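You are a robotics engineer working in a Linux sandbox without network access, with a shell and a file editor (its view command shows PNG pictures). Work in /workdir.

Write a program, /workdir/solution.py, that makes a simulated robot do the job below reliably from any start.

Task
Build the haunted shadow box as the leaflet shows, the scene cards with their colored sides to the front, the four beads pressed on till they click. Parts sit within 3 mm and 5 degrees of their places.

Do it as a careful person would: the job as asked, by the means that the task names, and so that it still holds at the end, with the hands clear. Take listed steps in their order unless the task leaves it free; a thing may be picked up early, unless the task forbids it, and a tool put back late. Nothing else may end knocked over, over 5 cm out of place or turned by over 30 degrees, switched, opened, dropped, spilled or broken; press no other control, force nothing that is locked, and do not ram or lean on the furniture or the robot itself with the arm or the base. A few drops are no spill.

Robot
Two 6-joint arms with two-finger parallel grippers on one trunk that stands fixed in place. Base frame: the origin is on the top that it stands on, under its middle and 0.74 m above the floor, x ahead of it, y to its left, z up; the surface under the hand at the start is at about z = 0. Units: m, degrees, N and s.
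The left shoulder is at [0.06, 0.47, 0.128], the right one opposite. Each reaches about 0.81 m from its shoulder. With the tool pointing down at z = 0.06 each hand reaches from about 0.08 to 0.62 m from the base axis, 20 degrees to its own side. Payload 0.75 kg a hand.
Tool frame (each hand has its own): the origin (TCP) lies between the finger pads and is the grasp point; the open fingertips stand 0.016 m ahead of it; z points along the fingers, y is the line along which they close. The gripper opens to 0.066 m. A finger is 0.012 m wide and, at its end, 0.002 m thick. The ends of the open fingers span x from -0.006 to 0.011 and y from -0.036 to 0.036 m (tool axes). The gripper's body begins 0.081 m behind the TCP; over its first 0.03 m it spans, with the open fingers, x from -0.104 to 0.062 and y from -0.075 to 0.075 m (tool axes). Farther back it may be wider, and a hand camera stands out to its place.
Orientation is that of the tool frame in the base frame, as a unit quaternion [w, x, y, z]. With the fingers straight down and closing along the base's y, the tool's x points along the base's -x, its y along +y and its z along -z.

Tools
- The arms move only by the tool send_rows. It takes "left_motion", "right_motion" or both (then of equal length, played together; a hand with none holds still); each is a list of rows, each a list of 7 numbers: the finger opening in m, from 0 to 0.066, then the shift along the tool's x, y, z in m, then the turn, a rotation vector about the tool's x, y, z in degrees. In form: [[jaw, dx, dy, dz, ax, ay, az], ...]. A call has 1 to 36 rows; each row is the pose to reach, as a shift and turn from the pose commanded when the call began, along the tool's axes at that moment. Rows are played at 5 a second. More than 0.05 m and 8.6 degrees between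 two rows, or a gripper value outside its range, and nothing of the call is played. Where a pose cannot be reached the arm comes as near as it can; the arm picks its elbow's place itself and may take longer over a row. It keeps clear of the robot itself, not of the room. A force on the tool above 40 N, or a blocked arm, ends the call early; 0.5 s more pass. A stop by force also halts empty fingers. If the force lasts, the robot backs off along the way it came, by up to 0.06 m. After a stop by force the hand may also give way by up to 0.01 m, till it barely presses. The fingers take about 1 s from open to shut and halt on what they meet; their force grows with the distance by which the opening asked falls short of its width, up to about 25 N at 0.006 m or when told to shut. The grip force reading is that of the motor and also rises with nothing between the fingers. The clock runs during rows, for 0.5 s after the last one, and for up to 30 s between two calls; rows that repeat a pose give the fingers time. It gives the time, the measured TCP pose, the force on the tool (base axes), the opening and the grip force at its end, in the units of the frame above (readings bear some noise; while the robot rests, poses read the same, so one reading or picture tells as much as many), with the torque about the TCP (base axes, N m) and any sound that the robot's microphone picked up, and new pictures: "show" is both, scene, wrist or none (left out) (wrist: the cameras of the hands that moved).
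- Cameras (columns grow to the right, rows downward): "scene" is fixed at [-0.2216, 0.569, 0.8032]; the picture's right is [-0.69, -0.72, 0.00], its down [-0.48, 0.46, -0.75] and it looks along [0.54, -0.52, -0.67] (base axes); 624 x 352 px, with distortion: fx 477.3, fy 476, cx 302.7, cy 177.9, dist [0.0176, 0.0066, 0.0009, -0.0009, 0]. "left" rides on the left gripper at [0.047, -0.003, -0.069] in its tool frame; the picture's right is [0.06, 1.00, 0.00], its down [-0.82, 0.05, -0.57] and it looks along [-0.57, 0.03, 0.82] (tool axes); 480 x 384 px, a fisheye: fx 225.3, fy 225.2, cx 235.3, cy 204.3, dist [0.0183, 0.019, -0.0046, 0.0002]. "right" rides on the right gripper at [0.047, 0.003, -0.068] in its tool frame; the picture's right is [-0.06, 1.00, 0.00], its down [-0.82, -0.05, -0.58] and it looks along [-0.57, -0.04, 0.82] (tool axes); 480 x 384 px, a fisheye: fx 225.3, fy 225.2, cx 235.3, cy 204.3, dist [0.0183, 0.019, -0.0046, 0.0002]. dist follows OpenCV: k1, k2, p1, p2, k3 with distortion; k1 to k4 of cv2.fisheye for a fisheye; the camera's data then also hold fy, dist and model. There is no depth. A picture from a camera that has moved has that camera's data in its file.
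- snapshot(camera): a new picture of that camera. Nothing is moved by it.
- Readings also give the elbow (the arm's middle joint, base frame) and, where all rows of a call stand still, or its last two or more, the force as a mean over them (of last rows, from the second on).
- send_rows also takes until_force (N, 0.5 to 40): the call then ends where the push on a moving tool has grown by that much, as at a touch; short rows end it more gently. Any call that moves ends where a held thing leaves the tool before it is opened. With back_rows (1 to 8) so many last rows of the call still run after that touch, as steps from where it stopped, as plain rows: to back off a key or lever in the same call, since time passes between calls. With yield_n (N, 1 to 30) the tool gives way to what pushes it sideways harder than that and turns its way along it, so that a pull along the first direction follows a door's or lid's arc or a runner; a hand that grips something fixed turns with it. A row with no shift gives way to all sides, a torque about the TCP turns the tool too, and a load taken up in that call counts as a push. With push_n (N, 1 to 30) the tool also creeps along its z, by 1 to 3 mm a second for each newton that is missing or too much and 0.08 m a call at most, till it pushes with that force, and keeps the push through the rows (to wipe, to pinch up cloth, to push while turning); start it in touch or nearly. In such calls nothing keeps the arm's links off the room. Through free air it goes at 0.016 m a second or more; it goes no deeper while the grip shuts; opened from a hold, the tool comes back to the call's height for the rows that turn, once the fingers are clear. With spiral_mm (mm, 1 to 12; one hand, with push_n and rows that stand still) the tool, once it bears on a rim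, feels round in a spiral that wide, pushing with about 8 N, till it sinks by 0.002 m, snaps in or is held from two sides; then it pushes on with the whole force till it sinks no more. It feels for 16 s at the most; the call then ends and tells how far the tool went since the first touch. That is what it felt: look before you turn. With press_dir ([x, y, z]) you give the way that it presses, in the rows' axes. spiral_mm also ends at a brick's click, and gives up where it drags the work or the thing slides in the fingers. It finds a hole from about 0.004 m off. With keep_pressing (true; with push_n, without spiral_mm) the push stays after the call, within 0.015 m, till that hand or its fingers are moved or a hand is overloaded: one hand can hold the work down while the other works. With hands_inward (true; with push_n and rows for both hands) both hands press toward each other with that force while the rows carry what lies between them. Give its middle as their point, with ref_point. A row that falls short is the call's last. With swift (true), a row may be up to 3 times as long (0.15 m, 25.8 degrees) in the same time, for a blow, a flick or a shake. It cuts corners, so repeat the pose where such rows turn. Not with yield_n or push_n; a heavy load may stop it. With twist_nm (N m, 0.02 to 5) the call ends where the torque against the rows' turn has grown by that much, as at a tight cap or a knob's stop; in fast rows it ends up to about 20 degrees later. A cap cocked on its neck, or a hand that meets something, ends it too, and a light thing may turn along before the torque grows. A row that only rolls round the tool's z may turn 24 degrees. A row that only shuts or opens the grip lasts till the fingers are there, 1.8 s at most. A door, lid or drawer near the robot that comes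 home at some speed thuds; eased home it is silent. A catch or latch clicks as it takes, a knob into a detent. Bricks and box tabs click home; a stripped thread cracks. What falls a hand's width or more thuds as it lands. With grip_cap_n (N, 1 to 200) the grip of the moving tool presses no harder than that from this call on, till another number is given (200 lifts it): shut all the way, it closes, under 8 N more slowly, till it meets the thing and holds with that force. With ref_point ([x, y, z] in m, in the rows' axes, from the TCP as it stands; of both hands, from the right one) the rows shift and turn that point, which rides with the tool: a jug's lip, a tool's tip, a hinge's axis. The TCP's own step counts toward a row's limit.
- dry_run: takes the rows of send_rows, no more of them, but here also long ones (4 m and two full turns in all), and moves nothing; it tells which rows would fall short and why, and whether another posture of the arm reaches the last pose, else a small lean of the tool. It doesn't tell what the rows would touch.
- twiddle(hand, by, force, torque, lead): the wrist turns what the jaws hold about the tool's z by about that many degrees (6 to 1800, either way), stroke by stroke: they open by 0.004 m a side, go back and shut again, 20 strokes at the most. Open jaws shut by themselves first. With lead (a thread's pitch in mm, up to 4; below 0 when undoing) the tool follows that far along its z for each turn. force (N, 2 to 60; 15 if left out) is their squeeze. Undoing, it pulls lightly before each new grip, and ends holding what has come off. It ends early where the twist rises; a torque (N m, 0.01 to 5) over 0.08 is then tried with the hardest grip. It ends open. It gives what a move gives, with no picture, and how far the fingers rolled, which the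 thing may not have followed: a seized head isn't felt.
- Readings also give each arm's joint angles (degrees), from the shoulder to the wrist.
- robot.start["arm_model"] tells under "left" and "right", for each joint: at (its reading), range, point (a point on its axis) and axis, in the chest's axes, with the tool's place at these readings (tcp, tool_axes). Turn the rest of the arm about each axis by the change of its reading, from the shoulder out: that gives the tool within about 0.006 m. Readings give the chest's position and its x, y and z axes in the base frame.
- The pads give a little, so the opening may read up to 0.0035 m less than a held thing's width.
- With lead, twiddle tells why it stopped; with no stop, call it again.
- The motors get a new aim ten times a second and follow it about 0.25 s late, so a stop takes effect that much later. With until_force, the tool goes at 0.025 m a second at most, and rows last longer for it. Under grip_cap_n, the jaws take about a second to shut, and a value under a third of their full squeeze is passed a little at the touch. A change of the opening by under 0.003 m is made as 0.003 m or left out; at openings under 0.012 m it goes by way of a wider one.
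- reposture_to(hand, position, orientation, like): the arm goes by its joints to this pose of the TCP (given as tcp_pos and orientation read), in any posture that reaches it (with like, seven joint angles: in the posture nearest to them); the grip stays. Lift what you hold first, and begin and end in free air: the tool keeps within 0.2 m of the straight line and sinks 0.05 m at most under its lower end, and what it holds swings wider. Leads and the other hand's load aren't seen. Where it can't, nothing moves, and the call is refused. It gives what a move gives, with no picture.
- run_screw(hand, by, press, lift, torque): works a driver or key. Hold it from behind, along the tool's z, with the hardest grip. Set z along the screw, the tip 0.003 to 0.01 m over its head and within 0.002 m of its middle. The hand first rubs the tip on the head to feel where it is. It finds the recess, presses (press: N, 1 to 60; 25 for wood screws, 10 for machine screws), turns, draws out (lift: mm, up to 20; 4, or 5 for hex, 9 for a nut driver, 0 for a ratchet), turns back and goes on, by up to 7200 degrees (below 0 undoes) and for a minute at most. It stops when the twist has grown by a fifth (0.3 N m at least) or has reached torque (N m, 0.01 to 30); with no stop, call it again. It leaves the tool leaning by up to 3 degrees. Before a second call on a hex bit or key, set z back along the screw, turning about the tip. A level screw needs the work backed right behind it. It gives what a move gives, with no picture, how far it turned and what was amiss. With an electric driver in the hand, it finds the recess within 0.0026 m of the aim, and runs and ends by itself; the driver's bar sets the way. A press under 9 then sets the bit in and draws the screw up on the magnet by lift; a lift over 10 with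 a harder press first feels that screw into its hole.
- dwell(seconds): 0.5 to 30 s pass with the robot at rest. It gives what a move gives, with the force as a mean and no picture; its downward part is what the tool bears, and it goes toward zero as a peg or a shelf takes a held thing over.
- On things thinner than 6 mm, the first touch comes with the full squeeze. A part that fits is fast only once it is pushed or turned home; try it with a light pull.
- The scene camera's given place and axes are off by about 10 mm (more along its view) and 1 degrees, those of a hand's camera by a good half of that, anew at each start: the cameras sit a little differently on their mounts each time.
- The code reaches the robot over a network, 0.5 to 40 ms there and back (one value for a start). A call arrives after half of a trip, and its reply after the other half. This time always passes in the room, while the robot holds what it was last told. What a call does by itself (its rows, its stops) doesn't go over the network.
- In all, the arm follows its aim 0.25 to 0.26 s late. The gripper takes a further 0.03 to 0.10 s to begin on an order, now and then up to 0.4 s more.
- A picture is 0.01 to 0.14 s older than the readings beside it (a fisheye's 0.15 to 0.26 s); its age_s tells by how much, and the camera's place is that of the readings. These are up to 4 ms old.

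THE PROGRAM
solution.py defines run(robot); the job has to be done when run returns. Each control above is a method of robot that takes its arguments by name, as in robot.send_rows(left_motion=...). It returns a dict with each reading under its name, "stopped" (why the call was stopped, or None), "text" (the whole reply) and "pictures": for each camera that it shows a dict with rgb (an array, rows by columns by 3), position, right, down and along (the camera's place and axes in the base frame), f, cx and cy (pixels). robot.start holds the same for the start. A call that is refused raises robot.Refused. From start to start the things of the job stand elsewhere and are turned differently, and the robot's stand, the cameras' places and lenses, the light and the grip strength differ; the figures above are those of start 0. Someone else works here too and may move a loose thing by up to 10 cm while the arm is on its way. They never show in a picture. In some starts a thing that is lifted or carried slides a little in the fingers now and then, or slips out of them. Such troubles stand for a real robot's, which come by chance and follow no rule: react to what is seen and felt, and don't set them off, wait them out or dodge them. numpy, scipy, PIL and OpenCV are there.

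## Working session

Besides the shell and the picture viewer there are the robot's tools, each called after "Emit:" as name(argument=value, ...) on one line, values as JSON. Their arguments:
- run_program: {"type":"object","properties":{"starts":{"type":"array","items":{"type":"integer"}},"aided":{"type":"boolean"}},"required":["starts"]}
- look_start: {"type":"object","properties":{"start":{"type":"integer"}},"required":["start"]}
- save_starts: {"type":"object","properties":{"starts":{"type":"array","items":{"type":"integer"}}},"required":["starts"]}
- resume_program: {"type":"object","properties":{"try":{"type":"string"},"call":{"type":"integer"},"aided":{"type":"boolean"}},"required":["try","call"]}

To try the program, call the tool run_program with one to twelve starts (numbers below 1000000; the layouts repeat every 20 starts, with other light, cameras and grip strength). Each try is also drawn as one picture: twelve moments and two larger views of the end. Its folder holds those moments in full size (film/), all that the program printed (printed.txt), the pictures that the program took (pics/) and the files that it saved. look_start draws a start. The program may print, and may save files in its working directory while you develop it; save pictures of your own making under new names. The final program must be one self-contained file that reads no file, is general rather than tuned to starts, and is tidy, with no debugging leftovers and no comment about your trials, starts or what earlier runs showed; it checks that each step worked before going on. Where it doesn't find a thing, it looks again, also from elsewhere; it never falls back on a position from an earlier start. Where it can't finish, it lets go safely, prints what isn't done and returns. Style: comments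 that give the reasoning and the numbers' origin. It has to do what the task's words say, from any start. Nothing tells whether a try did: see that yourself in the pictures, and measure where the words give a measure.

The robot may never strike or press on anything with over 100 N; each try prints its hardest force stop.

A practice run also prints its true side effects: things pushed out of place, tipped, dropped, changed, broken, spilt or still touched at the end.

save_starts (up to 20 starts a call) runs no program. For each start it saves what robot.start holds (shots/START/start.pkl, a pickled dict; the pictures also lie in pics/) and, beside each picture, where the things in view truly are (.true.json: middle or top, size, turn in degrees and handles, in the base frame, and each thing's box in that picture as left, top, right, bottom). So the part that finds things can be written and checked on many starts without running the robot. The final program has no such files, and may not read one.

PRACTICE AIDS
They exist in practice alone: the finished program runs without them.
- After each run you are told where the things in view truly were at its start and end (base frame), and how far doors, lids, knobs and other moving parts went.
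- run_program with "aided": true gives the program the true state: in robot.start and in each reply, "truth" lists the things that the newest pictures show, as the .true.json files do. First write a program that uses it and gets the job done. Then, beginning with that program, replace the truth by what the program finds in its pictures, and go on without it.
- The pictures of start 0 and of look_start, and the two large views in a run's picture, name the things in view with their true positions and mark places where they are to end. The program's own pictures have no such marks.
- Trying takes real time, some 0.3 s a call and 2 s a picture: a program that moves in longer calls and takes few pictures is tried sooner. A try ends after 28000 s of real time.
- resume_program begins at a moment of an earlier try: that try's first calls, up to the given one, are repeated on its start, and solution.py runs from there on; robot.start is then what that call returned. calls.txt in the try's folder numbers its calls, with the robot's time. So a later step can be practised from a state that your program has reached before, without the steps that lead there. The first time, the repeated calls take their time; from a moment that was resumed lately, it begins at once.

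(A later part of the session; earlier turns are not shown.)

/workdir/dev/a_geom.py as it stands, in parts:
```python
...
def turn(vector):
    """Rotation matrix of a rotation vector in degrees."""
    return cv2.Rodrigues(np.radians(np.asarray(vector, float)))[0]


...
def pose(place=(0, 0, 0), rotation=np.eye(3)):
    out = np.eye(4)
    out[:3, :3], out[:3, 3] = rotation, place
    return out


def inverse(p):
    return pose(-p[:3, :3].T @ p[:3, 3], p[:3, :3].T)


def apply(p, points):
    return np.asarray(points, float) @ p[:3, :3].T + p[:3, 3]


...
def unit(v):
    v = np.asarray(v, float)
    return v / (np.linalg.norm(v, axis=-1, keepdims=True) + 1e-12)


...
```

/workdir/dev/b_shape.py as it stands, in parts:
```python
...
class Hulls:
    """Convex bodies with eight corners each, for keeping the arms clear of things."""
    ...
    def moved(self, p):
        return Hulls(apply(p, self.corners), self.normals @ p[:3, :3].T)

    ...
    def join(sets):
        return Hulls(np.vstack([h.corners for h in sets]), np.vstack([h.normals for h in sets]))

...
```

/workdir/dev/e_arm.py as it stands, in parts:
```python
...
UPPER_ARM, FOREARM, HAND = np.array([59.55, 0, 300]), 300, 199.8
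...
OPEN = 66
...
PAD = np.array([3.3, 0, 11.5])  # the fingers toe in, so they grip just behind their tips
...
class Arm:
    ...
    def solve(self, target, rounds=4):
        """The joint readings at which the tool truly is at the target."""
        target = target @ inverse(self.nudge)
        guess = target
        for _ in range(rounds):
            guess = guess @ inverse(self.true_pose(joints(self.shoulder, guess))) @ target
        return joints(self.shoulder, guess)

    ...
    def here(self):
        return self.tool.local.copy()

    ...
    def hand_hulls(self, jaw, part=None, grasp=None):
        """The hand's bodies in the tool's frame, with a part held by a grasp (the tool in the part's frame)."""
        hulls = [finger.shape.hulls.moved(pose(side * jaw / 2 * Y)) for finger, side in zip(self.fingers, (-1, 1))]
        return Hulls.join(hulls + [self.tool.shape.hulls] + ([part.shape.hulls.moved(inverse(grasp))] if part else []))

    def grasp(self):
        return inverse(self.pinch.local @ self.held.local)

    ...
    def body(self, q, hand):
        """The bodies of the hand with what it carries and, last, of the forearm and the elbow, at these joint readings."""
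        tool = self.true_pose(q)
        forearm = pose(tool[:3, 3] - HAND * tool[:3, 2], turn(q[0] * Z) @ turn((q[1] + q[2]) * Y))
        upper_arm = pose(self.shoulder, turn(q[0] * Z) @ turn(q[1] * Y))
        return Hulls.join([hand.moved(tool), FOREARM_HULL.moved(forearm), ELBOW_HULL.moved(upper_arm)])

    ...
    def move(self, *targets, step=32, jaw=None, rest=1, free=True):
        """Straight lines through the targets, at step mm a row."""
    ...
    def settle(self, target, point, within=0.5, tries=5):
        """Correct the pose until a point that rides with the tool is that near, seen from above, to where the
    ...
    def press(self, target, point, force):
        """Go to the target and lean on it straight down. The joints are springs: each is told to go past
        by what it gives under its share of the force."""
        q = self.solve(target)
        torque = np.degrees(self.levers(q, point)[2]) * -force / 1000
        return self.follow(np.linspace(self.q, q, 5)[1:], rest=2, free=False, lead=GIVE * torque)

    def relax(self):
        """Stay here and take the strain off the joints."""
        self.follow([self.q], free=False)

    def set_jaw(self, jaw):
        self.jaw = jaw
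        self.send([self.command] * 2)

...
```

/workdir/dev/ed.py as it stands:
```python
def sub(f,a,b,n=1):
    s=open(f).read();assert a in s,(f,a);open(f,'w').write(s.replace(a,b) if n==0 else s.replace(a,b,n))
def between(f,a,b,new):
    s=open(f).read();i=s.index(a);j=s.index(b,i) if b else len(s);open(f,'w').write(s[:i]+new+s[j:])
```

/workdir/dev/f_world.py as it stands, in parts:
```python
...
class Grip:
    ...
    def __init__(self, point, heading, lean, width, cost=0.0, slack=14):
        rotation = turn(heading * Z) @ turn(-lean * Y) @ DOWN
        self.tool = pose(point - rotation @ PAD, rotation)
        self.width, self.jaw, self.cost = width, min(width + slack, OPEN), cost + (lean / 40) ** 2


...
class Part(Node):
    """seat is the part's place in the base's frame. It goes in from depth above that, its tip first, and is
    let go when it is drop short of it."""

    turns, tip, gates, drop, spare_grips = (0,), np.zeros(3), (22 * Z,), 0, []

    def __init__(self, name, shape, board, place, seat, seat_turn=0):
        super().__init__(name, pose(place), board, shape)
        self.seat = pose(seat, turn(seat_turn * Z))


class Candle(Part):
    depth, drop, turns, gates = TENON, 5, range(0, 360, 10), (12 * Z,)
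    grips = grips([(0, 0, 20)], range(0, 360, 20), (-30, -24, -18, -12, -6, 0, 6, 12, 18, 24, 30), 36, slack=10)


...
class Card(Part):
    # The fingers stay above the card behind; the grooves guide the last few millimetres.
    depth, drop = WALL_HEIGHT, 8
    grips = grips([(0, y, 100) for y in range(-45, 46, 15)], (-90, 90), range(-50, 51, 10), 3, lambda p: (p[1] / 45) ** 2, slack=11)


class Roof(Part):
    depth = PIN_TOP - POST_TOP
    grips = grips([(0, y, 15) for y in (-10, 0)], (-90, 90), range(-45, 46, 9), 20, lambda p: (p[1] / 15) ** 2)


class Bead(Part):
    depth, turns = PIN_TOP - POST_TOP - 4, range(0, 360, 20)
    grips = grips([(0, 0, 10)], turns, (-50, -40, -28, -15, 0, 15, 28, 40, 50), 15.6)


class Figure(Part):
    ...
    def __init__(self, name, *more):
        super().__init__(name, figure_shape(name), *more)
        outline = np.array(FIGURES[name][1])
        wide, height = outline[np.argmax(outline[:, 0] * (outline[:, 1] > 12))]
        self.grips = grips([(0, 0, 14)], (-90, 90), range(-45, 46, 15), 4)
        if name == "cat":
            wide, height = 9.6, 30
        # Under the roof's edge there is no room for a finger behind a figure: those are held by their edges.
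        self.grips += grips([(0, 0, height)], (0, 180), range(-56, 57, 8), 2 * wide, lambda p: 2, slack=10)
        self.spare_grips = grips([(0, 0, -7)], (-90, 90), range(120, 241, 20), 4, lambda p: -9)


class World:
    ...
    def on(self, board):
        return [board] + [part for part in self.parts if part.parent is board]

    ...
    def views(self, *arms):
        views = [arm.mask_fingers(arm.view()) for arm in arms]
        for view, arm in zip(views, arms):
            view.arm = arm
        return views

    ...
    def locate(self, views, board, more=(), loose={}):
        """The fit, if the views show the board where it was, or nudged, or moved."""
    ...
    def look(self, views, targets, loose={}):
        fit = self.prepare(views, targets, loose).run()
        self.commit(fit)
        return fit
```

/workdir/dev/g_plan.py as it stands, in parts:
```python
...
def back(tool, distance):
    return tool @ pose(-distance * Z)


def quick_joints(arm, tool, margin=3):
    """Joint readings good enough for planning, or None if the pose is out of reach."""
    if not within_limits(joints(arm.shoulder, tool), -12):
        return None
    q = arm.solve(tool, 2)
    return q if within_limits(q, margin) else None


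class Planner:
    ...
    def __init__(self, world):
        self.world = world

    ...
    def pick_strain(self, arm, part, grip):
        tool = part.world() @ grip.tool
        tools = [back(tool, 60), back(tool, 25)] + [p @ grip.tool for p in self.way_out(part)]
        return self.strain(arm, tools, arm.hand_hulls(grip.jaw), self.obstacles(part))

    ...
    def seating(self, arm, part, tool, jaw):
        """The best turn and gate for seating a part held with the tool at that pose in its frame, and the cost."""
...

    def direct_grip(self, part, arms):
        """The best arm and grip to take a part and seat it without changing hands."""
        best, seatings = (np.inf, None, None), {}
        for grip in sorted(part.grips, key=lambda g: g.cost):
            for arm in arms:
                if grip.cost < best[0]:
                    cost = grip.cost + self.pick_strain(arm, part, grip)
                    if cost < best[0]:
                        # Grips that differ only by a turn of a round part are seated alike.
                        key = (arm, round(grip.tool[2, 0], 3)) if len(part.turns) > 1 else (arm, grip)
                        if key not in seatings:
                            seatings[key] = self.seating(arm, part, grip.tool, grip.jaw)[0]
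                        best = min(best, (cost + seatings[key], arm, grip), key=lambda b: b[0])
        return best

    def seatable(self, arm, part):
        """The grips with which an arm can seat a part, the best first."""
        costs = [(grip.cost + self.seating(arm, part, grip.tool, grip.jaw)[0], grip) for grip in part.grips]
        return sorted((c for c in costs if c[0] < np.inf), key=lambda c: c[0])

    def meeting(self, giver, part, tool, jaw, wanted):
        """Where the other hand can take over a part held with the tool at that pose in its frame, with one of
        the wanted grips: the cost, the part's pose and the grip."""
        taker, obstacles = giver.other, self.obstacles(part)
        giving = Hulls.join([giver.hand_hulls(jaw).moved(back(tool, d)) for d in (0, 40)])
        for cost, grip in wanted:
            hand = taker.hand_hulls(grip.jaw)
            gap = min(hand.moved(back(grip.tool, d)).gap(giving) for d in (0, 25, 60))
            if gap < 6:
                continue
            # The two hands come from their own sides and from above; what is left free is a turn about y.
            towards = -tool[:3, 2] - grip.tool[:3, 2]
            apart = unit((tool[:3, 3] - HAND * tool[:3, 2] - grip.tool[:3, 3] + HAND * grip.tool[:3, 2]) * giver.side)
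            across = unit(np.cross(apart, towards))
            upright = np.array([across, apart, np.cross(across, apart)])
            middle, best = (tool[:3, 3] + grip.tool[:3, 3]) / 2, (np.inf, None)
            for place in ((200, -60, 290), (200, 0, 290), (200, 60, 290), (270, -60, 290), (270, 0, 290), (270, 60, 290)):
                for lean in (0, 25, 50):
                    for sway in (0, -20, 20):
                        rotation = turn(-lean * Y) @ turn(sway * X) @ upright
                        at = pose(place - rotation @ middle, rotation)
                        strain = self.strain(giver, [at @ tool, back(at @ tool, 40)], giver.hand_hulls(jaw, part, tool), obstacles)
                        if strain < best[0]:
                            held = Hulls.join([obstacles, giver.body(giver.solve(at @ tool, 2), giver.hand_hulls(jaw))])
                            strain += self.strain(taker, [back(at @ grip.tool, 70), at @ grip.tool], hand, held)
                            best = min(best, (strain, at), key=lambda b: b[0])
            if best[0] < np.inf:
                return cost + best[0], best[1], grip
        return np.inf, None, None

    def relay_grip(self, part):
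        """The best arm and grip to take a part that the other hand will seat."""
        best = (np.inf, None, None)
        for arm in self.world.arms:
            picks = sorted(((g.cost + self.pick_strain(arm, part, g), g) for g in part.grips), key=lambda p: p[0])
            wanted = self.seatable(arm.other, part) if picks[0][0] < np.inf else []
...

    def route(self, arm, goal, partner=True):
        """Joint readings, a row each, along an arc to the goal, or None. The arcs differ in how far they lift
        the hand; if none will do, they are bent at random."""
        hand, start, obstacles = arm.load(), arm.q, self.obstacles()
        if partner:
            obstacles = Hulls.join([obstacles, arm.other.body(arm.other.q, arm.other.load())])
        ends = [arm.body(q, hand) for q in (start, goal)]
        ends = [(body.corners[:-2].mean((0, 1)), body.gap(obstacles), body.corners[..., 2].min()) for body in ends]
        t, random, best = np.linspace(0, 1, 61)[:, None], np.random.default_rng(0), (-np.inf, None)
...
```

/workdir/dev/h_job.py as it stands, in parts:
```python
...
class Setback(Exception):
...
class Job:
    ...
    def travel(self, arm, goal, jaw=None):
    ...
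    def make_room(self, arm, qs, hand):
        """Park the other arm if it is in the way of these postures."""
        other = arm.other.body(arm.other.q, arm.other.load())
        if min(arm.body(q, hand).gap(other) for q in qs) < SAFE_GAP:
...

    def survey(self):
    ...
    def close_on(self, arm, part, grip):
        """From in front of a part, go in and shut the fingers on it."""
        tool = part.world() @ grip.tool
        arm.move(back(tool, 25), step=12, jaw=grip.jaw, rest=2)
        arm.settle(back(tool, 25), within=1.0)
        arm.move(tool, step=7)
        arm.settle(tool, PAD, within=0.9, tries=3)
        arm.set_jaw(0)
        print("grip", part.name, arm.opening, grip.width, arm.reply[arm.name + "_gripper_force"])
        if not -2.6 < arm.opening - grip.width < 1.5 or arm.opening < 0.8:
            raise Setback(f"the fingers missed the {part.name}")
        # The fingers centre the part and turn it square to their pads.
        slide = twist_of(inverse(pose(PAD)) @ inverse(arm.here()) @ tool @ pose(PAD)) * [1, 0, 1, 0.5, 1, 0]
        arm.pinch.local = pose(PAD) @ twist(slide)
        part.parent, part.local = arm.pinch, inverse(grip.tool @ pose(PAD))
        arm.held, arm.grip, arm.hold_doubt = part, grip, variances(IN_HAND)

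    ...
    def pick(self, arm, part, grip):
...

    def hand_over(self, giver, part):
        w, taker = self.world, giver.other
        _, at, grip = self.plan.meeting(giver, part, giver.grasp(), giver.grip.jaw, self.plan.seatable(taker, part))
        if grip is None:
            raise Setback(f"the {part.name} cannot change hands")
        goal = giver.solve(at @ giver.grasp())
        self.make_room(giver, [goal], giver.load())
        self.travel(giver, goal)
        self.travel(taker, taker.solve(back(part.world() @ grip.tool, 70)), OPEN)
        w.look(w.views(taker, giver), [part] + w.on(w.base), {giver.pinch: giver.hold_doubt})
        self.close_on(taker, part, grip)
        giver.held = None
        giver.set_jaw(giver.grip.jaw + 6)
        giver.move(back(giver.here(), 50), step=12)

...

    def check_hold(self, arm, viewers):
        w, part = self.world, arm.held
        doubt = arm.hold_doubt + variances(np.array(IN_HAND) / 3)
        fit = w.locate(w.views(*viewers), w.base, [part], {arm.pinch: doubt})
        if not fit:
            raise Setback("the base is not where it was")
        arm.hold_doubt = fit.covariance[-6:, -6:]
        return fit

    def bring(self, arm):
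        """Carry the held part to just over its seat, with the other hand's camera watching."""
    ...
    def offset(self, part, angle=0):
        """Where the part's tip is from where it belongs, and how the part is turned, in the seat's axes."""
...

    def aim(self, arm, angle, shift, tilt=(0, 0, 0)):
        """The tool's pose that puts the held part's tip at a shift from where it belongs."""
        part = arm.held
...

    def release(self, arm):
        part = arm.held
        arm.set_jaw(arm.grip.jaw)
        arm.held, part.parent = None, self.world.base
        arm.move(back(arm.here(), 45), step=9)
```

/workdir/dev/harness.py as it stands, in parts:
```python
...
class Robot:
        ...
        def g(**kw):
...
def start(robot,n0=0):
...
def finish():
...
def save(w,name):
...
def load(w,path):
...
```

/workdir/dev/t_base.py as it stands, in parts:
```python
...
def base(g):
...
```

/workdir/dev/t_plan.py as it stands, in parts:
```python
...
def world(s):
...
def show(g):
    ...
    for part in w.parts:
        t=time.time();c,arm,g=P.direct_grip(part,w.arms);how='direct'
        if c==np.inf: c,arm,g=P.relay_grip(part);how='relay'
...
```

```bash
cd /workdir/dev; python - <<'E'
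from ed import *
between('g_plan.py','    def seatable','    def route','''    def seatable(self, arm, part):
        """The grips with which an arm can seat a part, the best first."""
        if arm not in self.known:
            costs = [(grip.cost + self.round_seating(arm, part, grip), grip) for grip in part.grips]
            self.known[arm] = sorted((c for c in costs if c[0] < np.inf), key=lambda c: c[0])
        return self.known[arm]

    def meeting(self, giver, part, tool, jaw, grip):
        """The cost and the pose of a part, held with the tool at that pose in its frame, at which the other
        hand can take it with the grip. The hands come from their own sides; free is a turn about y."""
        taker, obstacles, hand = giver.other, self.obstacles(part), giver.other.hand_hulls(grip.jaw)
        apart = unit((tool[:3, 3] - HAND * tool[:3, 2] - grip.tool[:3, 3] + HAND * grip.tool[:3, 2]) * giver.side)
        across = unit(np.cross(apart, 0.2 * tool[:3, 0] - tool[:3, 2] - grip.tool[:3, 2]))
        upright = np.array([across, apart, np.cross(across, apart)])
        middle, best = (tool[:3, 3] + grip.tool[:3, 3]) / 2, (np.inf, None)
        for place in ((200, -60, 290), (200, 0, 290), (200, 60, 290), (270, -60, 290), (270, 0, 290), (270, 60, 290)):
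            for lean in (0, 25, 50):
                for sway, swing in ((0, 0), (-20, 0), (20, 0), (0, -25), (0, 25)):
                    rotation = turn(swing * Z) @ turn(-lean * Y) @ turn(sway * X) @ upright
                    at = pose(place - rotation @ middle, rotation)
                    if quick_joints(taker, at @ grip.tool) is None:
                        continue
                    strain = self.strain(giver, [at @ tool, back(at @ tool, 40)], giver.hand_hulls(jaw, part, tool), obstacles)
                    if strain < best[0]:
                        held = Hulls.join([obstacles, giver.body(giver.solve(at @ tool, 2), giver.hand_hulls(jaw))])
                        strain += self.strain(taker, [back(at @ grip.tool, 70), at @ grip.tool], hand, held)
                        best = min(best, (strain, at), key=lambda b: b[0])
        return best

    def handover(self, giver, part, tool, jaw, count):
        """The first of count changes of hands after which a part can be seated: the cost of all, the part's
        pose and the other hand's grip."""
        taker = giver.other
        giving = Hulls.join([giver.hand_hulls(jaw).moved(back(tool, d)) for d in (0, 40)])
        wanted = self.seatable(taker, part) if count == 1 else [(g.cost, g) for g in part.spare_grips]
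        for cost, grip in sorted(wanted, key=lambda w: w[0]):
            if min(taker.hand_hulls(grip.jaw).moved(back(grip.tool, d)).gap(giving) for d in (0, 25, 60)) < 6:
                continue
            if count > 1:
                if (taker, grip, count) not in self.known:
                    self.known[taker, grip, count] = self.handover(taker, part, grip.tool, grip.jaw, count - 1)[0]
                cost += self.known[taker, grip, count]
            if cost < np.inf:
                strain, at = self.meeting(giver, part, tool, jaw, grip)
                if at is not None:
                    return cost + strain, at, grip
        return np.inf, None, None

    def first_grip(self, part):
        """The cost, the arm and the grip with which a part is best taken, and how often it then changes hands."""
        self.known = {}
        picks = sorted(((grip.cost + self.pick_strain(arm, part, grip), arm, grip)
                        for arm in self.world.arms for grip in part.grips + part.spare_grips), key=lambda p: p[0])
        best = (np.inf, None, None, 0)
        for count in (0, 1, 2):
            for cost, arm, grip in picks:
                # A change of hands is worth about as much as a squeeze through 2 mm of room.
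                cost += 7 * count
                if cost >= best[0] - 2 * count:
                    break
                cost += self.handover(arm, part, grip.tool, grip.jaw, count)[0] if count else self.round_seating(arm, part, grip)
                best = min(best, (cost, arm, grip, count), key=lambda b: b[0])
        return best

''')
between('g_plan.py','    def direct_grip','    def seatable','''    def round_seating(self, arm, part, grip):
        """The cost of seating with a grip. Grips that differ only by a turn of a round part are seated alike."""
        key = (arm, *np.round(grip.tool[2], 3)) if len(part.turns) > 1 else (arm, grip)
        if key not in self.known:
            self.known[key] = self.seating(arm, part, grip.tool, grip.jaw)[0] if grip.tool[2, 2] < 0 else np.inf
        return self.known[key]

''')
sub('g_plan.py','        self.world = world','        self.world, self.known = world, {}')
sub('f_world.py',"range(120, 241, 20), 4, lambda p: -9)","range(120, 241, 20), 4)")
sub('f_world.py',"cost + (lean / 40) ** 2","cost + (((lean + 90) % 180 - 90) / 40) ** 2")
between('t_plan.py',"        t=time.time();c,arm","        part.parent",'''        t=time.time();c,arm,g,how=P.first_grip(part)
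        if len(sys.argv)>2 or c>9 : print(f'  {part.name:12s} {how} {c:5.1f}',arm and arm.name,show(g),f'{time.time()-t:.1f}s')
''')
between('h_job.py','    def hand_over','    def check_hold','''    def hand_over(self, giver, part, count):
        w, taker = self.world, giver.other
        _, at, grip = self.plan.handover(giver, part, giver.grasp(), giver.grip.jaw, count)
        if grip is None:
            raise Setback(f"the {part.name} cannot change hands")
        goal = giver.solve(at @ giver.grasp())
        self.make_room(giver, [goal], giver.load())
        self.travel(giver, goal)
        self.travel(taker, taker.solve(back(part.world() @ grip.tool, 70)), OPEN)
        w.look(w.views(taker, giver), [part] + w.on(w.base), {giver.pinch: giver.hold_doubt})
        self.close_on(taker, part, grip)
        giver.held = None
        giver.set_jaw(min(giver.grip.jaw + 6, OPEN))
        giver.move(back(giver.here(), 50), step=12)

    def fetch(self, part):
        _, arm, grip, changes = self.plan.first_grip(part)
        if grip is None:
            raise Setback(f"there is no way to take the {part.name}")
        self.pick(arm, part, grip)
        for count in range(changes, 0, -1):
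            self.hand_over(arm, part, count)
            arm = arm.other
        return arm

''')
sub('h_job.py','arm.settle(back(tool, 25), within=1.0)','arm.settle(back(tool, 25), PAD, within=1.0)')
between('h_job.py','    def release',None,'''    def insert(self, arm, angle, viewers):
        """Lower the part past its rim. Where it catches there, lift it, look and try again."""
        part = arm.held
        for attempt in range(4):
            arm.settle(self.aim(arm, angle, (part.depth + 3) * Z), apply(inverse(arm.grasp()), part.tip), within=part.play / 2, tries=6)
            print("hover", self.offset(part, angle))
            miss = self.world.base.world()[:3, :3] @ part.seat[:3, :3] @ turn(angle * Z) @ self.offset(part, angle)[:3]
            arm.move(pose((part.depth - 6) * Z - miss) @ arm.here(), step=2, free=False)
            print("probe", self.offset(part, angle))
            if self.offset(part, angle)[2] < part.depth - 3:
                self.check_hold(arm, viewers)
                print("seen", self.offset(part, angle))
                if self.offset(part, angle)[2] < part.depth - 2:
                    return
            arm.move(self.aim(arm, angle, (part.depth + 6) * Z), step=4, free=False)
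            self.check_hold(arm, viewers)
        raise Setback(f"the {part.name} does not go in")

    def release(self, arm):
        part = arm.held
        arm.relax()
        arm.set_jaw(arm.grip.jaw)
        arm.held, part.parent = None, self.world.base
        arm.move(back(arm.here(), 45), step=9)
''')
sub('f_world.py','turns, tip, gates, drop, spare_grips = (0,), np.zeros(3), (22 * Z,), 0, []','turns, tip, gates, drop, play, spare_grips = (0,), np.zeros(3), (22 * Z,), 0, 0.7, []')
sub('f_world.py','depth, drop = WALL_HEIGHT, 8','depth, drop, play = WALL_HEIGHT, 8, 2')
sub('f_world.py','depth, drop, turns, gates = TENON, 5, range(0, 360, 10), (12 * Z,)','depth, drop, play, turns, gates = TENON, 5, 1, range(0, 360, 10), (12 * Z,)')
sub('f_world.py','    depth = PIN_TOP - POST_TOP\n','    depth, play = PIN_TOP - POST_TOP, 1.5\n')
sub('f_world.py','depth, turns = PIN_TOP - POST_TOP - 4, range(0, 360, 20)','depth, play, turns = PIN_TOP - POST_TOP - 4, 1, range(0, 360, 20)')
E
cat > ../solution.py <<'E'
import sys; sys.path.insert(0,'/workdir/dev')
import harness,traceback,pickle,os
from h_job import *
RESUME=None
def run(robot):
    robot=harness.start(robot)
    try: job(robot)
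    except Exception: traceback.print_exc(file=sys.stdout)
    harness.finish()
def job(robot):
    J=Job(robot);w=J.world
    if RESUME: harness.load(w,RESUME)
    else: J.survey()
    for k,part in enumerate(w.parts):
        if part.parent is w.base: continue
        harness.save(w,k);print('=====',part.name)
        arm=J.fetch(part);angle,viewers=J.bring(arm);tip=apply(inverse(arm.grasp()),part.tip)
        if isinstance(part,Bead):
            arm.settle(J.aim(arm,angle,(part.depth+3)*Z),tip,within=.5,tries=6);print('hover',J.offset(part,angle))
            arm.move(J.aim(arm,angle,(part.depth-5)*Z),step=2,free=False);print('probe',J.offset(part,angle))
            J.check_hold(arm,viewers);print('seen',J.offset(part,angle))
            for F in (4,10,16,22,28):
                arm.press(J.aim(arm,angle,0*Z),tip,F);print('press',F,J.offset(part,angle),arm.reply[arm.name+'_ft_force'],arm.reply['text'].split('chest axes')[-1][50:])
                if 'click' in arm.reply['text']: break
        else:
            J.insert(arm,angle,viewers)
            arm.move(J.aim(arm,angle,(part.drop-1)*Z),step=5,free=False);print('down',J.offset(part,angle))
        J.check_hold(arm,viewers);print('seen',J.offset(part,angle))
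        J.release(arm);part.local=part.seat.copy()
        w.locate(w.views(*viewers),w.base,loose={part:[1,1,3,1,1,1]});print('end',J.offset(part))
E
(python t_plan.py "[3,4]" v > /tmp/p1.txt &  python t_plan.py "[6,11,13,16]" > /tmp/p2.txt; wait); cat /tmp/p1.txt /tmp/p2.txt | cut -c1-100
```

```text
start 3 [292. -31.   8.]
  candle       0   1.7 right pad[ 0.  0. 20.] z[-0.4 -2.  -9.8] x[ 1.7  9.6 -2.1] 1.5s
  candle       0   1.2 right pad[ 0.  0. 20.] z[  0.   0. -10.] x[-10.   0.   0.] 1.8s
  wall         1  10.1 left pad[-30.   0.  88.] z[ 2.6 -0.  -9.7] x[ 9.7 -0.   2.6] 1.7s
  wall         0   0.5 left pad[-10.   0.  88.] z[  0.   0. -10.] x[-10.   0.   0.] 0.3s
  blue card    0   1.2 left pad[  0.  15. 100.] z[ 0.  -5.  -8.7] x[-0.   8.7 -5. ] 0.7s
  purple card  0   3.8 left pad[  0.  45. 100.] z[-0.  -1.7 -9.8] x[-0.  -9.8  1.7] 0.8s
  black card   0   3.3 left pad[  0.  45. 100.] z[-0.  -1.7 -9.8] x[-0.  -9.8  1.7] 0.7s
  green card   0   3.3 left pad[  0.  45. 100.] z[-0.  -1.7 -9.8] x[-0.  -9.8  1.7] 0.9s
  white card   0   3.1 left pad[  0.  45. 100.] z[ 0.  -1.7 -9.8] x[-0.   9.8 -1.7] 0.8s
  roof         0   0.8 right pad[ 0.  0. 15.] z[  0.   0. -10.] x[-0. 10.  0.] 0.2s
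  bead         0   6.5 right pad[ 0.  0. 10.] z[-4.4  1.6 -8.8] x[ 8.3 -3.  -4.7] 0.8s
  bead         0   2.5 right pad[ 0.  0. 10.] z[  0.   0. -10.] x[-7.7 -6.4  0. ] 0.7s
  bead         0   4.3 right pad[ 0.  0. 10.] z[ 0.4 -2.5 -9.7] x[-1.7  9.5 -2.6] 0.7s
  bead         0   2.7 right pad[ 0.  0. 10.] z[  0.   0. -10.] x[-9.4 -3.4  0. ] 0.7s
  pumpkin      2  18.4 right pad[ 0.  0. 14.] z[  0.   0. -10.] x[-0. 10.  0.] 1.1s
  ghost        0   4.3 right pad[ 0.  0. 25.] z[ 4.1  0.  -9.1] x[-9.1  0.  -4.1] 0.3s
  cat          0   2.8 right pad[ 0.  0. 30.] z[ 2.8 -0.  -9.6] x[ 9.6 -0.   2.8] 0.3s
  bat          0   1.4 right pad[ 0.  0. 14.] z[  0.   0. -10.] x[-0. 10.  0.] 0.2s
start 4 [382. -24.  11.]
  candle       0   2.4 right pad[ 0.  0. 20.] z[ 0.7 -4.  -9.1] x[ 1.6 -9.   4.1] 1.0s
  candle       0   4.3 right pad[ 0.  0. 20.] z[ 0.5 -0.9 -9.9] x[ 5.  -8.6  1. ] 1.2s
  wall         1  10.0 left pad[-30.   0.  88.] z[ 2.6 -0.  -9.7] x[ 9.7 -0.   2.6] 1.3s
  wall         0   0.7 left pad[-10.   0.  88.] z[  0.   0. -10.] x[-10.   0.   0.] 0.3s
  blue card    0   1.8 left pad[  0.  15. 100.] z[ 0.  -6.4 -7.7] x[-0.   7.7 -6.4] 0.7s
  purple card  0   9.2 left pad[  0.  45. 100.] z[-0.  -3.4 -9.4] x[-0.  -9.4  3.4] 0.9s
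  black card   0   7.5 left pad[  0.  45. 100.] z[-0.  -3.4 -9.4] x[-0.  -9.4  3.4] 0.7s
  green card   0   7.2 left pad[  0.  45. 100.] z[-0.  -3.4 -9.4] x[-0.  -9.4  3.4] 0.9s
  white card   0   7.1 left pad[  0.  45. 100.] z[-0.  -3.4 -9.4] x[-0.  -9.4  3.4] 0.7s
  roof         0   1.2 right pad[ 0.  0. 15.] z[-0.   3.1 -9.5] x[-0.   9.5  3.1] 0.2s
  bead         0   8.4 right pad[ 0.  0. 10.] z[ 3.2 -5.6 -7.7] x[-3.8  6.6 -6.4] 0.8s
  bead         0   4.3 right pad[ 0.  0. 10.] z[ 0.4 -2.5 -9.7] x[-1.7  9.5 -2.6] 0.7s
  bead         0   4.8 right pad[ 0.  0. 10.] z[-2.4 -0.9 -9.7] x[-9.1 -3.3  2.6] 0.7s
  bead         0   2.5 right pad[ 0.  0. 10.] z[  0.   0. -10.] x[-9.4 -3.4  0. ] 0.7s
  pumpkin      0   3.6 right pad[ 0.  0. 14.] z[ 4.1  0.  -9.1] x[-9.1  0.  -4.1] 0.2s
  ghost        0   3.9 right pad[ 0.  0. 25.] z[ 4.1  0.  -9.1] x[-9.1  0.  -4.1] 0.3s
  cat          0   2.8 right pad[ 0.  0. 30.] z[ 2.8 -0.  -9.6] x[ 9.6 -0.   2.8] 0.3s
  bat          0   2.0 right pad[ 0.  0. 14.] z[-0.   5.  -8.7] x[-0.   8.7  5. ] 0.2s
start 6 [296. -38.  -4.]
  wall         1  10.1 left pad[-30.   0.  88.] z[ 2.6 -0.  -9.7] x[ 9.7 -0.   2.6] 2.0s
  pumpkin      2  18.4 right pad[ 0.  0. 14.] z[  0.   0. -10.] x[-0. 10.  0.] 1.1s
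start 11 [315. -38.   9.]
  wall         1  10.1 left pad[-30.   0.  88.] z[ 2.6 -0.  -9.7] x[ 9.7 -0.   2.6] 1.4s
  pumpkin      2  18.4 right pad[ 0.  0. 14.] z[  0.   0. -10.] x[-0. 10.  0.] 1.1s
start 13 [287. -34.  -3.]
  wall         1  10.1 left pad[-30.   0.  88.] z[ 2.6 -0.  -9.7] x[ 9.7 -0.   2.6] 2.0s
  pumpkin      2  18.4 right pad[ 0.  0. 14.] z[  0.   0. -10.] x[-0. 10.  0.] 1.2s
start 16 [310. -41.   1.]
  wall         1  10.1 left pad[-30.   0.  88.] z[ 2.6 -0.  -9.7] x[ 9.7 -0.   2.6] 1.9s
  pumpkin      2  18.6 right pad[ 0.  0. 14.] z[-0.   2.6 -9.7] x[-0.   9.7  2.6] 0.7s
```

Emit:
run_program(starts=[1,2,3,4,6,7])

```text
start 1: the program ran to its end; ended at 874 s after 602 calls; force stops 0; side effects: none; picture: runs/013_start1/film.png
truly, at the start (base frame, m): shadow box base middle [0.34, -0.028, 0.073], turned -97.0 degrees; grooved wall middle [0.24, 0.332, 0.067], turned -82.0 degrees; grooved wall middle [0.363, 0.349, 0.067], turned -82.0 degrees; white scene card middle [0.368, 0.213, 0.059], turned -82.0 degrees; green scene card middle [0.23, 0.194, 0.059], turned -82.0 degrees; black scene card middle [0.412, 0.22, 0.059], turned -82.0 degrees; purple scene card middle [0.321, 0.207, 0.059], turned -82.0 degrees; blue scene card middle [0.275, 0.2, 0.059], turned -82.0 degrees; battery candle middle [0.363, -0.426, 0.041], turned -82.0 degrees; battery candle middle [0.431, -0.416, 0.041], turned -82.0 degrees; shadow box roof middle [0.37, -0.288, 0.032], turned -82.0 degrees; ghost figure middle [0.282, -0.362, 0.032], turned -82.0 degrees; pumpkin figure middle [0.264, -0.237, 0.03], turned -82.0 degrees; cat figure middle [0.273, -0.299, 0.034], turned -82.0 degrees; bat figure middle [0.291, -0.429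, 0.027], turned -82.0 degrees; cap bead middle [0.215, -0.253, 0.028], turned 98.0 degrees
truly, at the end (base frame, m): shadow box base middle [0.34, -0.028, 0.073], turned -97.0 degrees; grooved wall middle [0.331, -0.107, 0.07], turned 83.0 degrees; grooved wall middle [0.35, 0.052, 0.07], turned -97.0 degrees; white scene card middle [0.3, -0.023, 0.076], turned -97.0 degrees; green scene card middle [0.32, -0.025, 0.076], turned -97.0 degrees; black scene card middle [0.341, -0.028, 0.076], turned -97.0 degrees; purple scene card middle [0.36, -0.031, 0.076], turned -97.0 degrees; blue scene card middle [0.38, -0.031, 0.076], turned -96.0 degrees; shadow box roof middle [0.34, -0.028, 0.146], turned -97.0 degrees; ghost figure middle [0.262, 0.034, 0.035], turned -96.0 degrees; pumpkin figure middle [0.256, -0.018, 0.033], turned -97.0 degrees; cat figure middle [0.25, -0.069, 0.037], turned -96.0 degrees; bat figure middle [0.34, -0.027, 0.166], turned -96.0 degrees; cap bead middle [0.409, 0.045, 0.146], turned -125.0 degrees; cap bead middle [0.39, -0.114, 0.147], turned -35.0 degrees; cap bead middle [0.29, 0.059, 0.147], turned -60.0 degrees

start 2: the program ran to its end; ended at 569 s after 397 calls; force stops 0; side effects: none; picture: runs/013_start2/film.png
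truly, at the start (base frame, m): shadow box base middle [0.289, -0.036, 0.073], turned -91.0 degrees; grooved wall middle [0.261, 0.345, 0.067], turned -90.0 degrees; grooved wall middle [0.385, 0.345, 0.067], turned -90.0 degrees; white scene card middle [0.371, 0.21, 0.059], turned -90.0 degrees; green scene card middle [0.231, 0.21, 0.059], turned -90.0 degrees; black scene card middle [0.415, 0.21, 0.059], turned -90.0 degrees; purple scene card middle [0.323, 0.21, 0.059], turned -90.0 degrees; blue scene card middle [0.277, 0.21, 0.059], turned -90.0 degrees; battery candle middle [0.335, -0.422, 0.041], turned -91.0 degrees; battery candle middle [0.403, -0.424, 0.041], turned -91.0 degrees; shadow box roof middle [0.364, -0.287, 0.032], turned -91.0 degrees; ghost figure middle [0.265, -0.346, 0.032], turned -91.0 degrees; pumpkin figure middle [0.268, -0.22, 0.03], turned -91.0 degrees; cat figure middle [0.266, -0.283, 0.034], turned -91.0 degrees; bat figure middle [0.263, -0.413, 0.027], turned -91.0 degrees; cap bead middle [0.217, -0.227, 0.028], turned 89.0 degrees
truly, at the end (base frame, m): shadow box base middle [0.288, -0.036, 0.073], turned -91.0 degrees; shadow box roof middle [0.289, -0.036, 0.146], turned -91.0 degrees; ghost figure middle [0.265, -0.346, 0.032], turned -91.0 degrees; pumpkin figure middle [0.268, -0.22, 0.03], turned -91.0 degrees; cat figure middle [0.266, -0.282, 0.034], turned -91.0 degrees; bat figure middle [0.263, -0.413, 0.027], turned -91.0 degrees; cap bead middle [0.35, 0.043, 0.146], turned -9.0 degrees; cap bead middle [0.347, -0.117, 0.146], turned -8.0 degrees; cap bead middle [0.208, -0.287, 0.028], turned 95.0 degrees; trimmings rack middle [0.312, -0.32, 0.01], turned -91.0 degrees; shadow box leaflet middle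 [0.581, -0.046, 0.133], turned -86.0 degrees; scene rack middle [0.323, 0.25, 0.01], turned -90.0 degrees

start 3: the program ran to its end; ended at 208 s after 155 calls; force stops 0; side effects: shadow wall0 is still touched; picture: runs/013_start3/film.png
truly, at the start (base frame, m): shadow box base middle [0.292, -0.031, 0.073], turned -82.0 degrees; grooved wall middle [0.261, 0.33, 0.067], turned -90.0 degrees; grooved wall middle [0.385, 0.33, 0.067], turned -90.0 degrees; white scene card middle [0.371, 0.195, 0.059], turned -90.0 degrees; green scene card middle [0.231, 0.195, 0.059], turned -90.0 degrees; black scene card middle [0.415, 0.195, 0.059], turned -90.0 degrees; purple scene card middle [0.323, 0.195, 0.059], turned -90.0 degrees; blue scene card middle [0.277, 0.195, 0.059], turned -90.0 degrees; battery candle middle [0.336, -0.4, 0.041], turned -93.0 degrees; battery candle middle [0.404, -0.403, 0.041], turned -93.0 degrees; shadow box roof middle [0.369, -0.265, 0.032], turned -93.0 degrees; ghost figure middle [0.268, -0.322, 0.032], turned -93.0 degrees; pumpkin figure middle [0.274, -0.196, 0.03], turned -93.0 degrees; cat figure middle [0.271, -0.258, 0.034], turned -93.0 degrees; bat figure middle [0.265, -0.389, 0.027], turned -93.0 degrees; cap bead middle [0.223, -0.202, 0.028], turned 87.0 degrees
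truly, at the end (base frame, m): shadow box base middle [0.292, -0.031, 0.073], turned -82.0 degrees; grooved wall middle [0.301, -0.111, 0.089], turned 98.0 degrees; grooved wall middle [0.385, 0.33, 0.067], turned -90.0 degrees; white scene card middle [0.371, 0.195, 0.059], turned -90.0 degrees; green scene card middle [0.231, 0.195, 0.059], turned -90.0 degrees; black scene card middle [0.415, 0.195, 0.059], turned -90.0 degrees; purple scene card middle [0.323, 0.195, 0.059], turned -90.0 degrees; blue scene card middle [0.277, 0.195, 0.059], turned -90.0 degrees; battery candle middle [0.365, 0.012, 0.03], turned 107.0 degrees; battery candle middle [0.373, -0.054, 0.03], turned -173.0 degrees; shadow box roof middle [0.369, -0.265, 0.032], turned -93.0 degrees; ghost figure middle [0.268, -0.322, 0.032], turned -93.0 degrees; pumpkin figure middle [0.274, -0.196, 0.03], turned -93.0 degrees; cat figure middle [0.271, -0.258, 0.034], turned -93.0 degrees; bat figure middle [0.265, -0.389, 0.027], turned -93.0 degrees; cap bead middle [0.223, -0.202, 0.028], turned 87.0 degrees

start 4: the program ran to its end; ended at 165 s after 116 calls; force stops 0; side effects: shadow base is still touched; shadow light1 is still touched; picture: runs/013_start4/film.png
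truly, at the start (base frame, m): shadow box base middle [0.382, -0.024, 0.073], turned -79.0 degrees; grooved wall middle [0.312, 0.343, 0.067], turned -91.0 degrees; grooved wall middle [0.436, 0.341, 0.067], turned -91.0 degrees; white scene card middle [0.42, 0.206, 0.059], turned -91.0 degrees; green scene card middle [0.28, 0.208, 0.059], turned -91.0 degrees; black scene card middle [0.464, 0.205, 0.059], turned -91.0 degrees; purple scene card middle [0.372, 0.207, 0.059], turned -91.0 degrees; blue scene card middle [0.326, 0.208, 0.059], turned -91.0 degrees; battery candle middle [0.409, -0.398, 0.041], turned -86.0 degrees; battery candle middle [0.477, -0.394, 0.041], turned -86.0 degrees; shadow box roof middle [0.426, -0.261, 0.032], turned -86.0 degrees; ghost figure middle [0.332, -0.328, 0.032], turned -86.0 degrees; pumpkin figure middle [0.324, -0.202, 0.03], turned -86.0 degrees; cat figure middle [0.328, -0.265, 0.034], turned -86.0 degrees; bat figure middle [0.337, -0.396, 0.027], turned -86.0 degrees; cap bead middle [0.274, -0.214, 0.028], turned 94.0 degrees
truly, at the end (base frame, m): shadow box base middle [0.382, -0.024, 0.073], turned -79.0 degrees; grooved wall middle [0.312, 0.343, 0.067], turned -91.0 degrees; grooved wall middle [0.436, 0.341, 0.067], turned -91.0 degrees; white scene card middle [0.42, 0.206, 0.059], turned -91.0 degrees; green scene card middle [0.28, 0.208, 0.059], turned -91.0 degrees; black scene card middle [0.464, 0.205, 0.059], turned -91.0 degrees; purple scene card middle [0.372, 0.207, 0.059], turned -91.0 degrees; blue scene card middle [0.326, 0.208, 0.059], turned -91.0 degrees; battery candle middle [0.453, 0.022, 0.03], turned 62.0 degrees; battery candle middle [0.469, -0.038, 0.059], turned 51.0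 degrees; shadow box roof middle [0.426, -0.261, 0.032], turned -86.0 degrees; ghost figure middle [0.332, -0.328, 0.032], turned -86.0 degrees; pumpkin figure middle [0.324, -0.202, 0.03], turned -86.0 degrees; cat figure middle [0.328, -0.265, 0.034], turned -86.0 degrees; bat figure middle [0.337, -0.396, 0.027], turned -86.0 degrees; cap bead middle [0.274, -0.214, 0.028], turned 94.0 degrees

start 6: the program ran to its end; ended at 314 s after 235 calls; force stops 0; side effects: scene tree is still touched; picture: runs/013_start6/film.png
truly, at the start (base frame, m): shadow box base middle [0.296, -0.038, 0.073], turned -94.0 degrees; grooved wall middle [0.277, 0.334, 0.067], turned -96.0 degrees; grooved wall middle [0.4, 0.321, 0.067], turned -96.0 degrees; white scene card middle [0.371, 0.188, 0.059], turned -96.0 degrees; green scene card middle [0.232, 0.203, 0.059], turned -96.0 degrees; black scene card middle [0.415, 0.183, 0.059], turned -96.0 degrees; purple scene card middle [0.324, 0.193, 0.059], turned -96.0 degrees; blue scene card middle [0.278, 0.198, 0.059], turned -96.0 degrees; battery candle middle [0.356, -0.4, 0.041], turned -89.0 degrees; battery candle middle [0.424, -0.399, 0.041], turned -89.0 degrees; shadow box roof middle [0.38, -0.263, 0.032], turned -89.0 degrees; ghost figure middle [0.283, -0.327, 0.032], turned -89.0 degrees; pumpkin figure middle [0.28, -0.2, 0.03], turned -89.0 degrees; cat figure middle [0.282, -0.263, 0.034], turned -89.0 degrees; bat figure middle [0.284, -0.394, 0.027], turned -89.0 degrees; cap bead middle [0.23, -0.21, 0.028], turned 91.0 degrees
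truly, at the end (base frame, m): shadow box base middle [0.296, -0.038, 0.073], turned -94.0 degrees; grooved wall middle [0.291, -0.118, 0.07], turned 86.0 degrees; grooved wall middle [0.302, 0.042, 0.07], turned -94.0 degrees; white scene card middle [0.371, 0.188, 0.059], turned -96.0 degrees; green scene card middle [0.232, 0.203, 0.059], turned -96.0 degrees; black scene card middle [0.415, 0.183, 0.059], turned -96.0 degrees; purple scene card middle [0.316, -0.032, 0.18], turned -93.0 degrees; blue scene card middle [0.336, -0.042, 0.076], turned -94.0 degrees; battery candle middle [0.377, -0.011, 0.03], turned -134.0 degrees; battery candle middle [0.374, -0.076, 0.03], turned -64.0 degrees; shadow box roof middle [0.38, -0.263, 0.032], turned -89.0 degrees; ghost figure middle [0.283, -0.327, 0.032], turned -89.0 degrees; cat figure middle [0.282, -0.263, 0.034], turned -89.0 degrees; bat figure middle [0.284, -0.394, 0.027], turned -89.0 degrees; cap bead middle [0.23, -0.21, 0.028], turned 91.0 degrees; cap bead middle [0.231, -0.27, 0.028], turned 91.0 degrees

start 7: the program ran to its end; ended at 468 s after 316 calls; force stops 0; side effects: none; picture: runs/013_start7/film.png
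truly, at the start (base frame, m): shadow box base middle [0.289, -0.033, 0.073], turned -87.0 degrees; grooved wall middle [0.276, 0.337, 0.067], turned -97.0 degrees; grooved wall middle [0.399, 0.323, 0.067], turned -97.0 degrees; white scene card middle [0.37, 0.19, 0.059], turned -97.0 degrees; green scene card middle [0.231, 0.206, 0.059], turned -97.0 degrees; black scene card middle [0.414, 0.185, 0.059], turned -97.0 degrees; purple scene card middle [0.322, 0.196, 0.059], turned -97.0 degrees; blue scene card middle [0.277, 0.201, 0.059], turned -97.0 degrees; battery candle middle [0.351, -0.407, 0.041], turned -87.0 degrees; battery candle middle [0.419, -0.403, 0.041], turned -87.0 degrees; shadow box roof middle [0.369, -0.27, 0.032], turned -87.0 degrees; ghost figure middle [0.274, -0.337, 0.032], turned -87.0 degrees; pumpkin figure middle [0.267, -0.211, 0.03], turned -87.0 degrees; cat figure middle [0.271, -0.274, 0.034], turned -87.0 degrees; bat figure middle [0.279, -0.404, 0.027], turned -87.0 degrees; cap bead middle [0.216, -0.223, 0.028], turned 93.0 degrees
truly, at the end (base frame, m): shadow box base middle [0.289, -0.033, 0.073], turned -87.0 degrees; grooved wall middle [0.293, -0.113, 0.07], turned 93.0 degrees; grooved wall middle [0.285, 0.047, 0.07], turned -87.0 degrees; white scene card middle [0.249, -0.034, 0.076], turned -87.0 degrees; green scene card middle [0.269, -0.034, 0.076], turned -87.0 degrees; black scene card middle [0.289, -0.032, 0.076], turned -87.0 degrees; purple scene card middle [0.309, -0.032, 0.076], turned -87.0 degrees; blue scene card middle [0.329, -0.031, 0.076], turned -87.0 degrees; battery candle middle [0.369, -0.06, 0.03], turned -177.0 degrees; shadow box roof middle [0.36, -0.33, 0.032], turned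 -87.0 degrees; ghost figure middle [0.274, -0.337, 0.032], turned -87.0 degrees; pumpkin figure middle [0.267, -0.211, 0.03], turned -87.0 degrees; cat figure middle [0.271, -0.274, 0.034], turned -87.0 degrees; bat figure middle [0.279, -0.404, 0.027], turned -87.0 degrees; cap bead middle [0.216, -0.223, 0.028], turned 93.0 degrees; cap bead middle [0.22, -0.283, 0.028], turned 93.0 degrees
```

```bash
cd /workdir/runs; for d in 013_*; do echo "#### $d"; grep -v "^  \[\|^      \|checkpoint\|^seen\|^down" $d/dbg.txt | cut -c1-150 | tail -22; grep "send_rows:" $d/dbg.txt | cut -c1-300; done
```

```text
#### 013_start1
probe [ 0.59  0.62 12.09  0.19  0.16 -0.03]
hover [ 0.08  0.22 16.71 -0.    0.14  0.21]
probe [-0.11  0.22  8.26  0.19  0.    0.33]
end [-0.32 -0.19  0.34  0.05 -0.11 -0.15]
===== ghost
grip ghost 38.1 39.4 23.5
hover [ 0.66  0.42 17.52  0.33  0.11 -0.17]
probe [0.06 0.16 8.56 0.06 0.12 0.02]
end [-0.45  0.41 -0.01 -0.02  0.33  0.33]
===== cat
grip cat 18.9 19.2 24.0
hover [ 0.39 -1.09 19.67 -0.47 -0.05 -0.17]
probe [-0.05  0.13  8.97 -0.55  0.08 -0.09]
end [-0.21 -0.03  1.23  0.01  0.16  0.32]
===== bat
grip bat 3.5 4 23.4
hover [-0.25  0.73 18.23  0.32  0.1   0.04]
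probe [-0.51 -0.16 14.05  0.82 -0.13 -0.04]
hover [ 0.32 -0.04 16.7   0.02 -0.04  0.06]
probe [ 0.69  0.02  6.77 -0.02 -0.06  0.23]
end [ 0.17  0.17  0.6  -0.17  0.05  0.11]
calls 602 pics 222 time 873.8 cpu 64.02455036
#### 013_start2
press 16 [-0.08 -0.02  1.71  0.17  0.39 -0.15] [2.5, 3.3, 9.7] 0.0, 1.0]]
press 22 [-0.49  0.09 -2.58 -0.29 -0.34  0.22] [0.7, 0.1, 18.7] 02, 0.0001, 1.0]]
heard: snap
press 28 [-0.48  0.07 -2.61  0.08  0.07 -0.08] [3.5, 4.7, 14.4] 02, 0.0001, 1.0]]
end [ 0.18  0.12 -0.65 -0.04 -0.3   0.  ]
===== bead
grip bead 0.0 15.6 20.3
Traceback (most recent call last):
  File "solution.py", line 7, in run
    try: job(robot)
  File "solution.py", line 17, in job
    arm=J.fetch(part);angle,viewers=J.bring(arm);tip=apply(inverse(arm.grasp()),part.tip)
  File "/workdir/dev/h_job.py", line 120, in fetch
    self.pick(arm, part, grip)
    ~~~~~~~~~^^^^^^^^^^^^^^^^^
  File "/workdir/dev/h_job.py", line 98, in pick
    self.close_on(arm, part, grip)
    ~~~~~~~~~~~~~^^^^^^^^^^^^^^^^^
  File "/workdir/dev/h_job.py", line 73, in close_on
    raise Setback(f"the fingers missed the {part.name}")
h_job.Setback: the fingers missed the bead
calls 397 pics 147 time 568.8 cpu 37.248296722
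#### 013_start3
end [-0.86 -0.77 -0.03  0.79 -0.35 -0.  ]
===== wall
grip wall 12.9 14 33.3
grip wall 12.9 14 32.5
hover [ 0.14 -0.62 17.34 -0.16  0.13 -0.07]
probe [-1.29 -2.36 14.25 -0.76  0.52  0.13]
hover [ 1.14  0.15 19.29  0.18 -0.47  0.09]
probe [-1.38 -0.77 13.18 -0.1   0.07 -0.04]
hover [ 0.    0.07 16.99 -0.1   0.01 -0.15]
probe [-2.89 -2.02 13.76 -0.65  0.69 -0.03]
hover [-0.75 -0.53 17.34 -0.08  0.03 -0.11]
probe [-2.6  -1.   13.78 -0.13  0.69  0.14]
Traceback (most recent call last):
  File "solution.py", line 7, in run
    try: job(robot)
  File "solution.py", line 26, in job
    J.insert(arm,angle,viewers)
    ~~~~~~~~^^^^^^^^^^^^^^^^^^^
  File "/workdir/dev/h_job.py", line 187, in insert
    raise Setback(f"the {part.name} does not go in")
h_job.Setback: the wall does not go in
calls 155 pics 49 time 208.3 cpu 16.53882372
#### 013_start4
probe [0.47 1.04 5.8  0.22 0.3  0.17]
end [-0.74 -1.11  0.03  0.57 -0.42  0.  ]
===== candle
grip candle 34.0 36 27.8
hover [-0.6  -2.94 28.73 -1.34  0.2  -0.03]
probe [-1.57 -5.68 30.94 -3.94  0.69  0.22]
hover [-1.14 -1.86 28.3  -1.17  0.25 -0.12]
probe [-2.1  -6.41 30.6  -3.81  0.77 -0.07]
hover [-1.22 -1.44 28.28 -0.83  0.21 -0.04]
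probe [-1.26 -5.67 30.33 -3.61  0.55  0.17]
hover [-1.43 -1.23 28.12 -0.78  0.33  0.01]
probe [-2.22 -6.45 30.31 -3.43  0.8   0.12]
Traceback (most recent call last):
  File "solution.py", line 7, in run
    try: job(robot)
  File "solution.py", line 26, in job
    J.insert(arm,angle,viewers)
    ~~~~~~~~^^^^^^^^^^^^^^^^^^^
  File "/workdir/dev/h_job.py", line 187, in insert
    raise Setback(f"the {part.name} does not go in")
h_job.Setback: the candle does not go in
calls 116 pics 36 time 164.8 cpu 10.884371057
#### 013_start6
probe [  0.52   0.66 102.05   0.3   -0.08  -0.09]
end [ 0.03  0.    0.14 -0.06  0.05 -0.15]
===== purple card
grip purple card 1.9 3 33.2
hover [ -0.11  -0.23 113.23  -0.06   0.01   0.17]
probe [  0.44  -1.33 114.76  -1.22  -0.66   0.35]
hover [ -0.94  -0.04 113.32  -0.08   0.02  -0.25]
probe [ -0.17  -1.73 114.47  -1.04  -0.52  -0.09]
hover [  0.5    0.77 113.28  -0.02  -0.02  -0.17]
probe [  0.73  -1.64 113.83  -1.13  -0.62  -0.25]
hover [  0.5    0.12 112.96   0.05  -0.08   0.28]
probe [  0.59  -1.62 113.27  -0.86  -0.67   0.08]
Traceback (most recent call last):
  File "solution.py", line 7, in run
    try: job(robot)
  File "solution.py", line 26, in job
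    J.insert(arm,angle,viewers)
    ~~~~~~~~^^^^^^^^^^^^^^^^^^^
  File "/workdir/dev/h_job.py", line 187, in insert
    raise Setback(f"the {part.name} does not go in")
h_job.Setback: the purple card does not go in
calls 235 pics 84 time 314.5 cpu 22.125373635
#### 013_start7
grip green card 1.9 3 33.0
hover [ -0.78   0.31 113.8    0.21   0.05   0.02]
probe [ -0.55  -1.23 102.05   0.15   0.15   0.17]
end [-0.54 -0.81  0.24  0.08  0.04  0.15]
===== white card
grip white card 1.9 3 33.2
hover [  0.11  -0.09 113.89  -0.1    0.12   0.  ]
probe [ -0.1   -0.58 104.66  -0.19   0.13  -0.15]
end [-0.59  0.46  0.35 -0.01  0.25 -0.06]
===== roof
Traceback (most recent call last):
  File "solution.py", line 7, in run
    try: job(robot)
  File "solution.py", line 17, in job
    arm=J.fetch(part);angle,viewers=J.bring(arm);tip=apply(inverse(arm.grasp()),part.tip)
  File "/workdir/dev/h_job.py", line 120, in fetch
    self.pick(arm, part, grip)
    ~~~~~~~~~^^^^^^^^^^^^^^^^^
  File "/workdir/dev/h_job.py", line 96, in pick
    raise Setback(f"the {part.name} is not where it was")
h_job.Setback: the roof is not where it was
calls 316 pics 116 time 468.1 cpu 30.09859302
```

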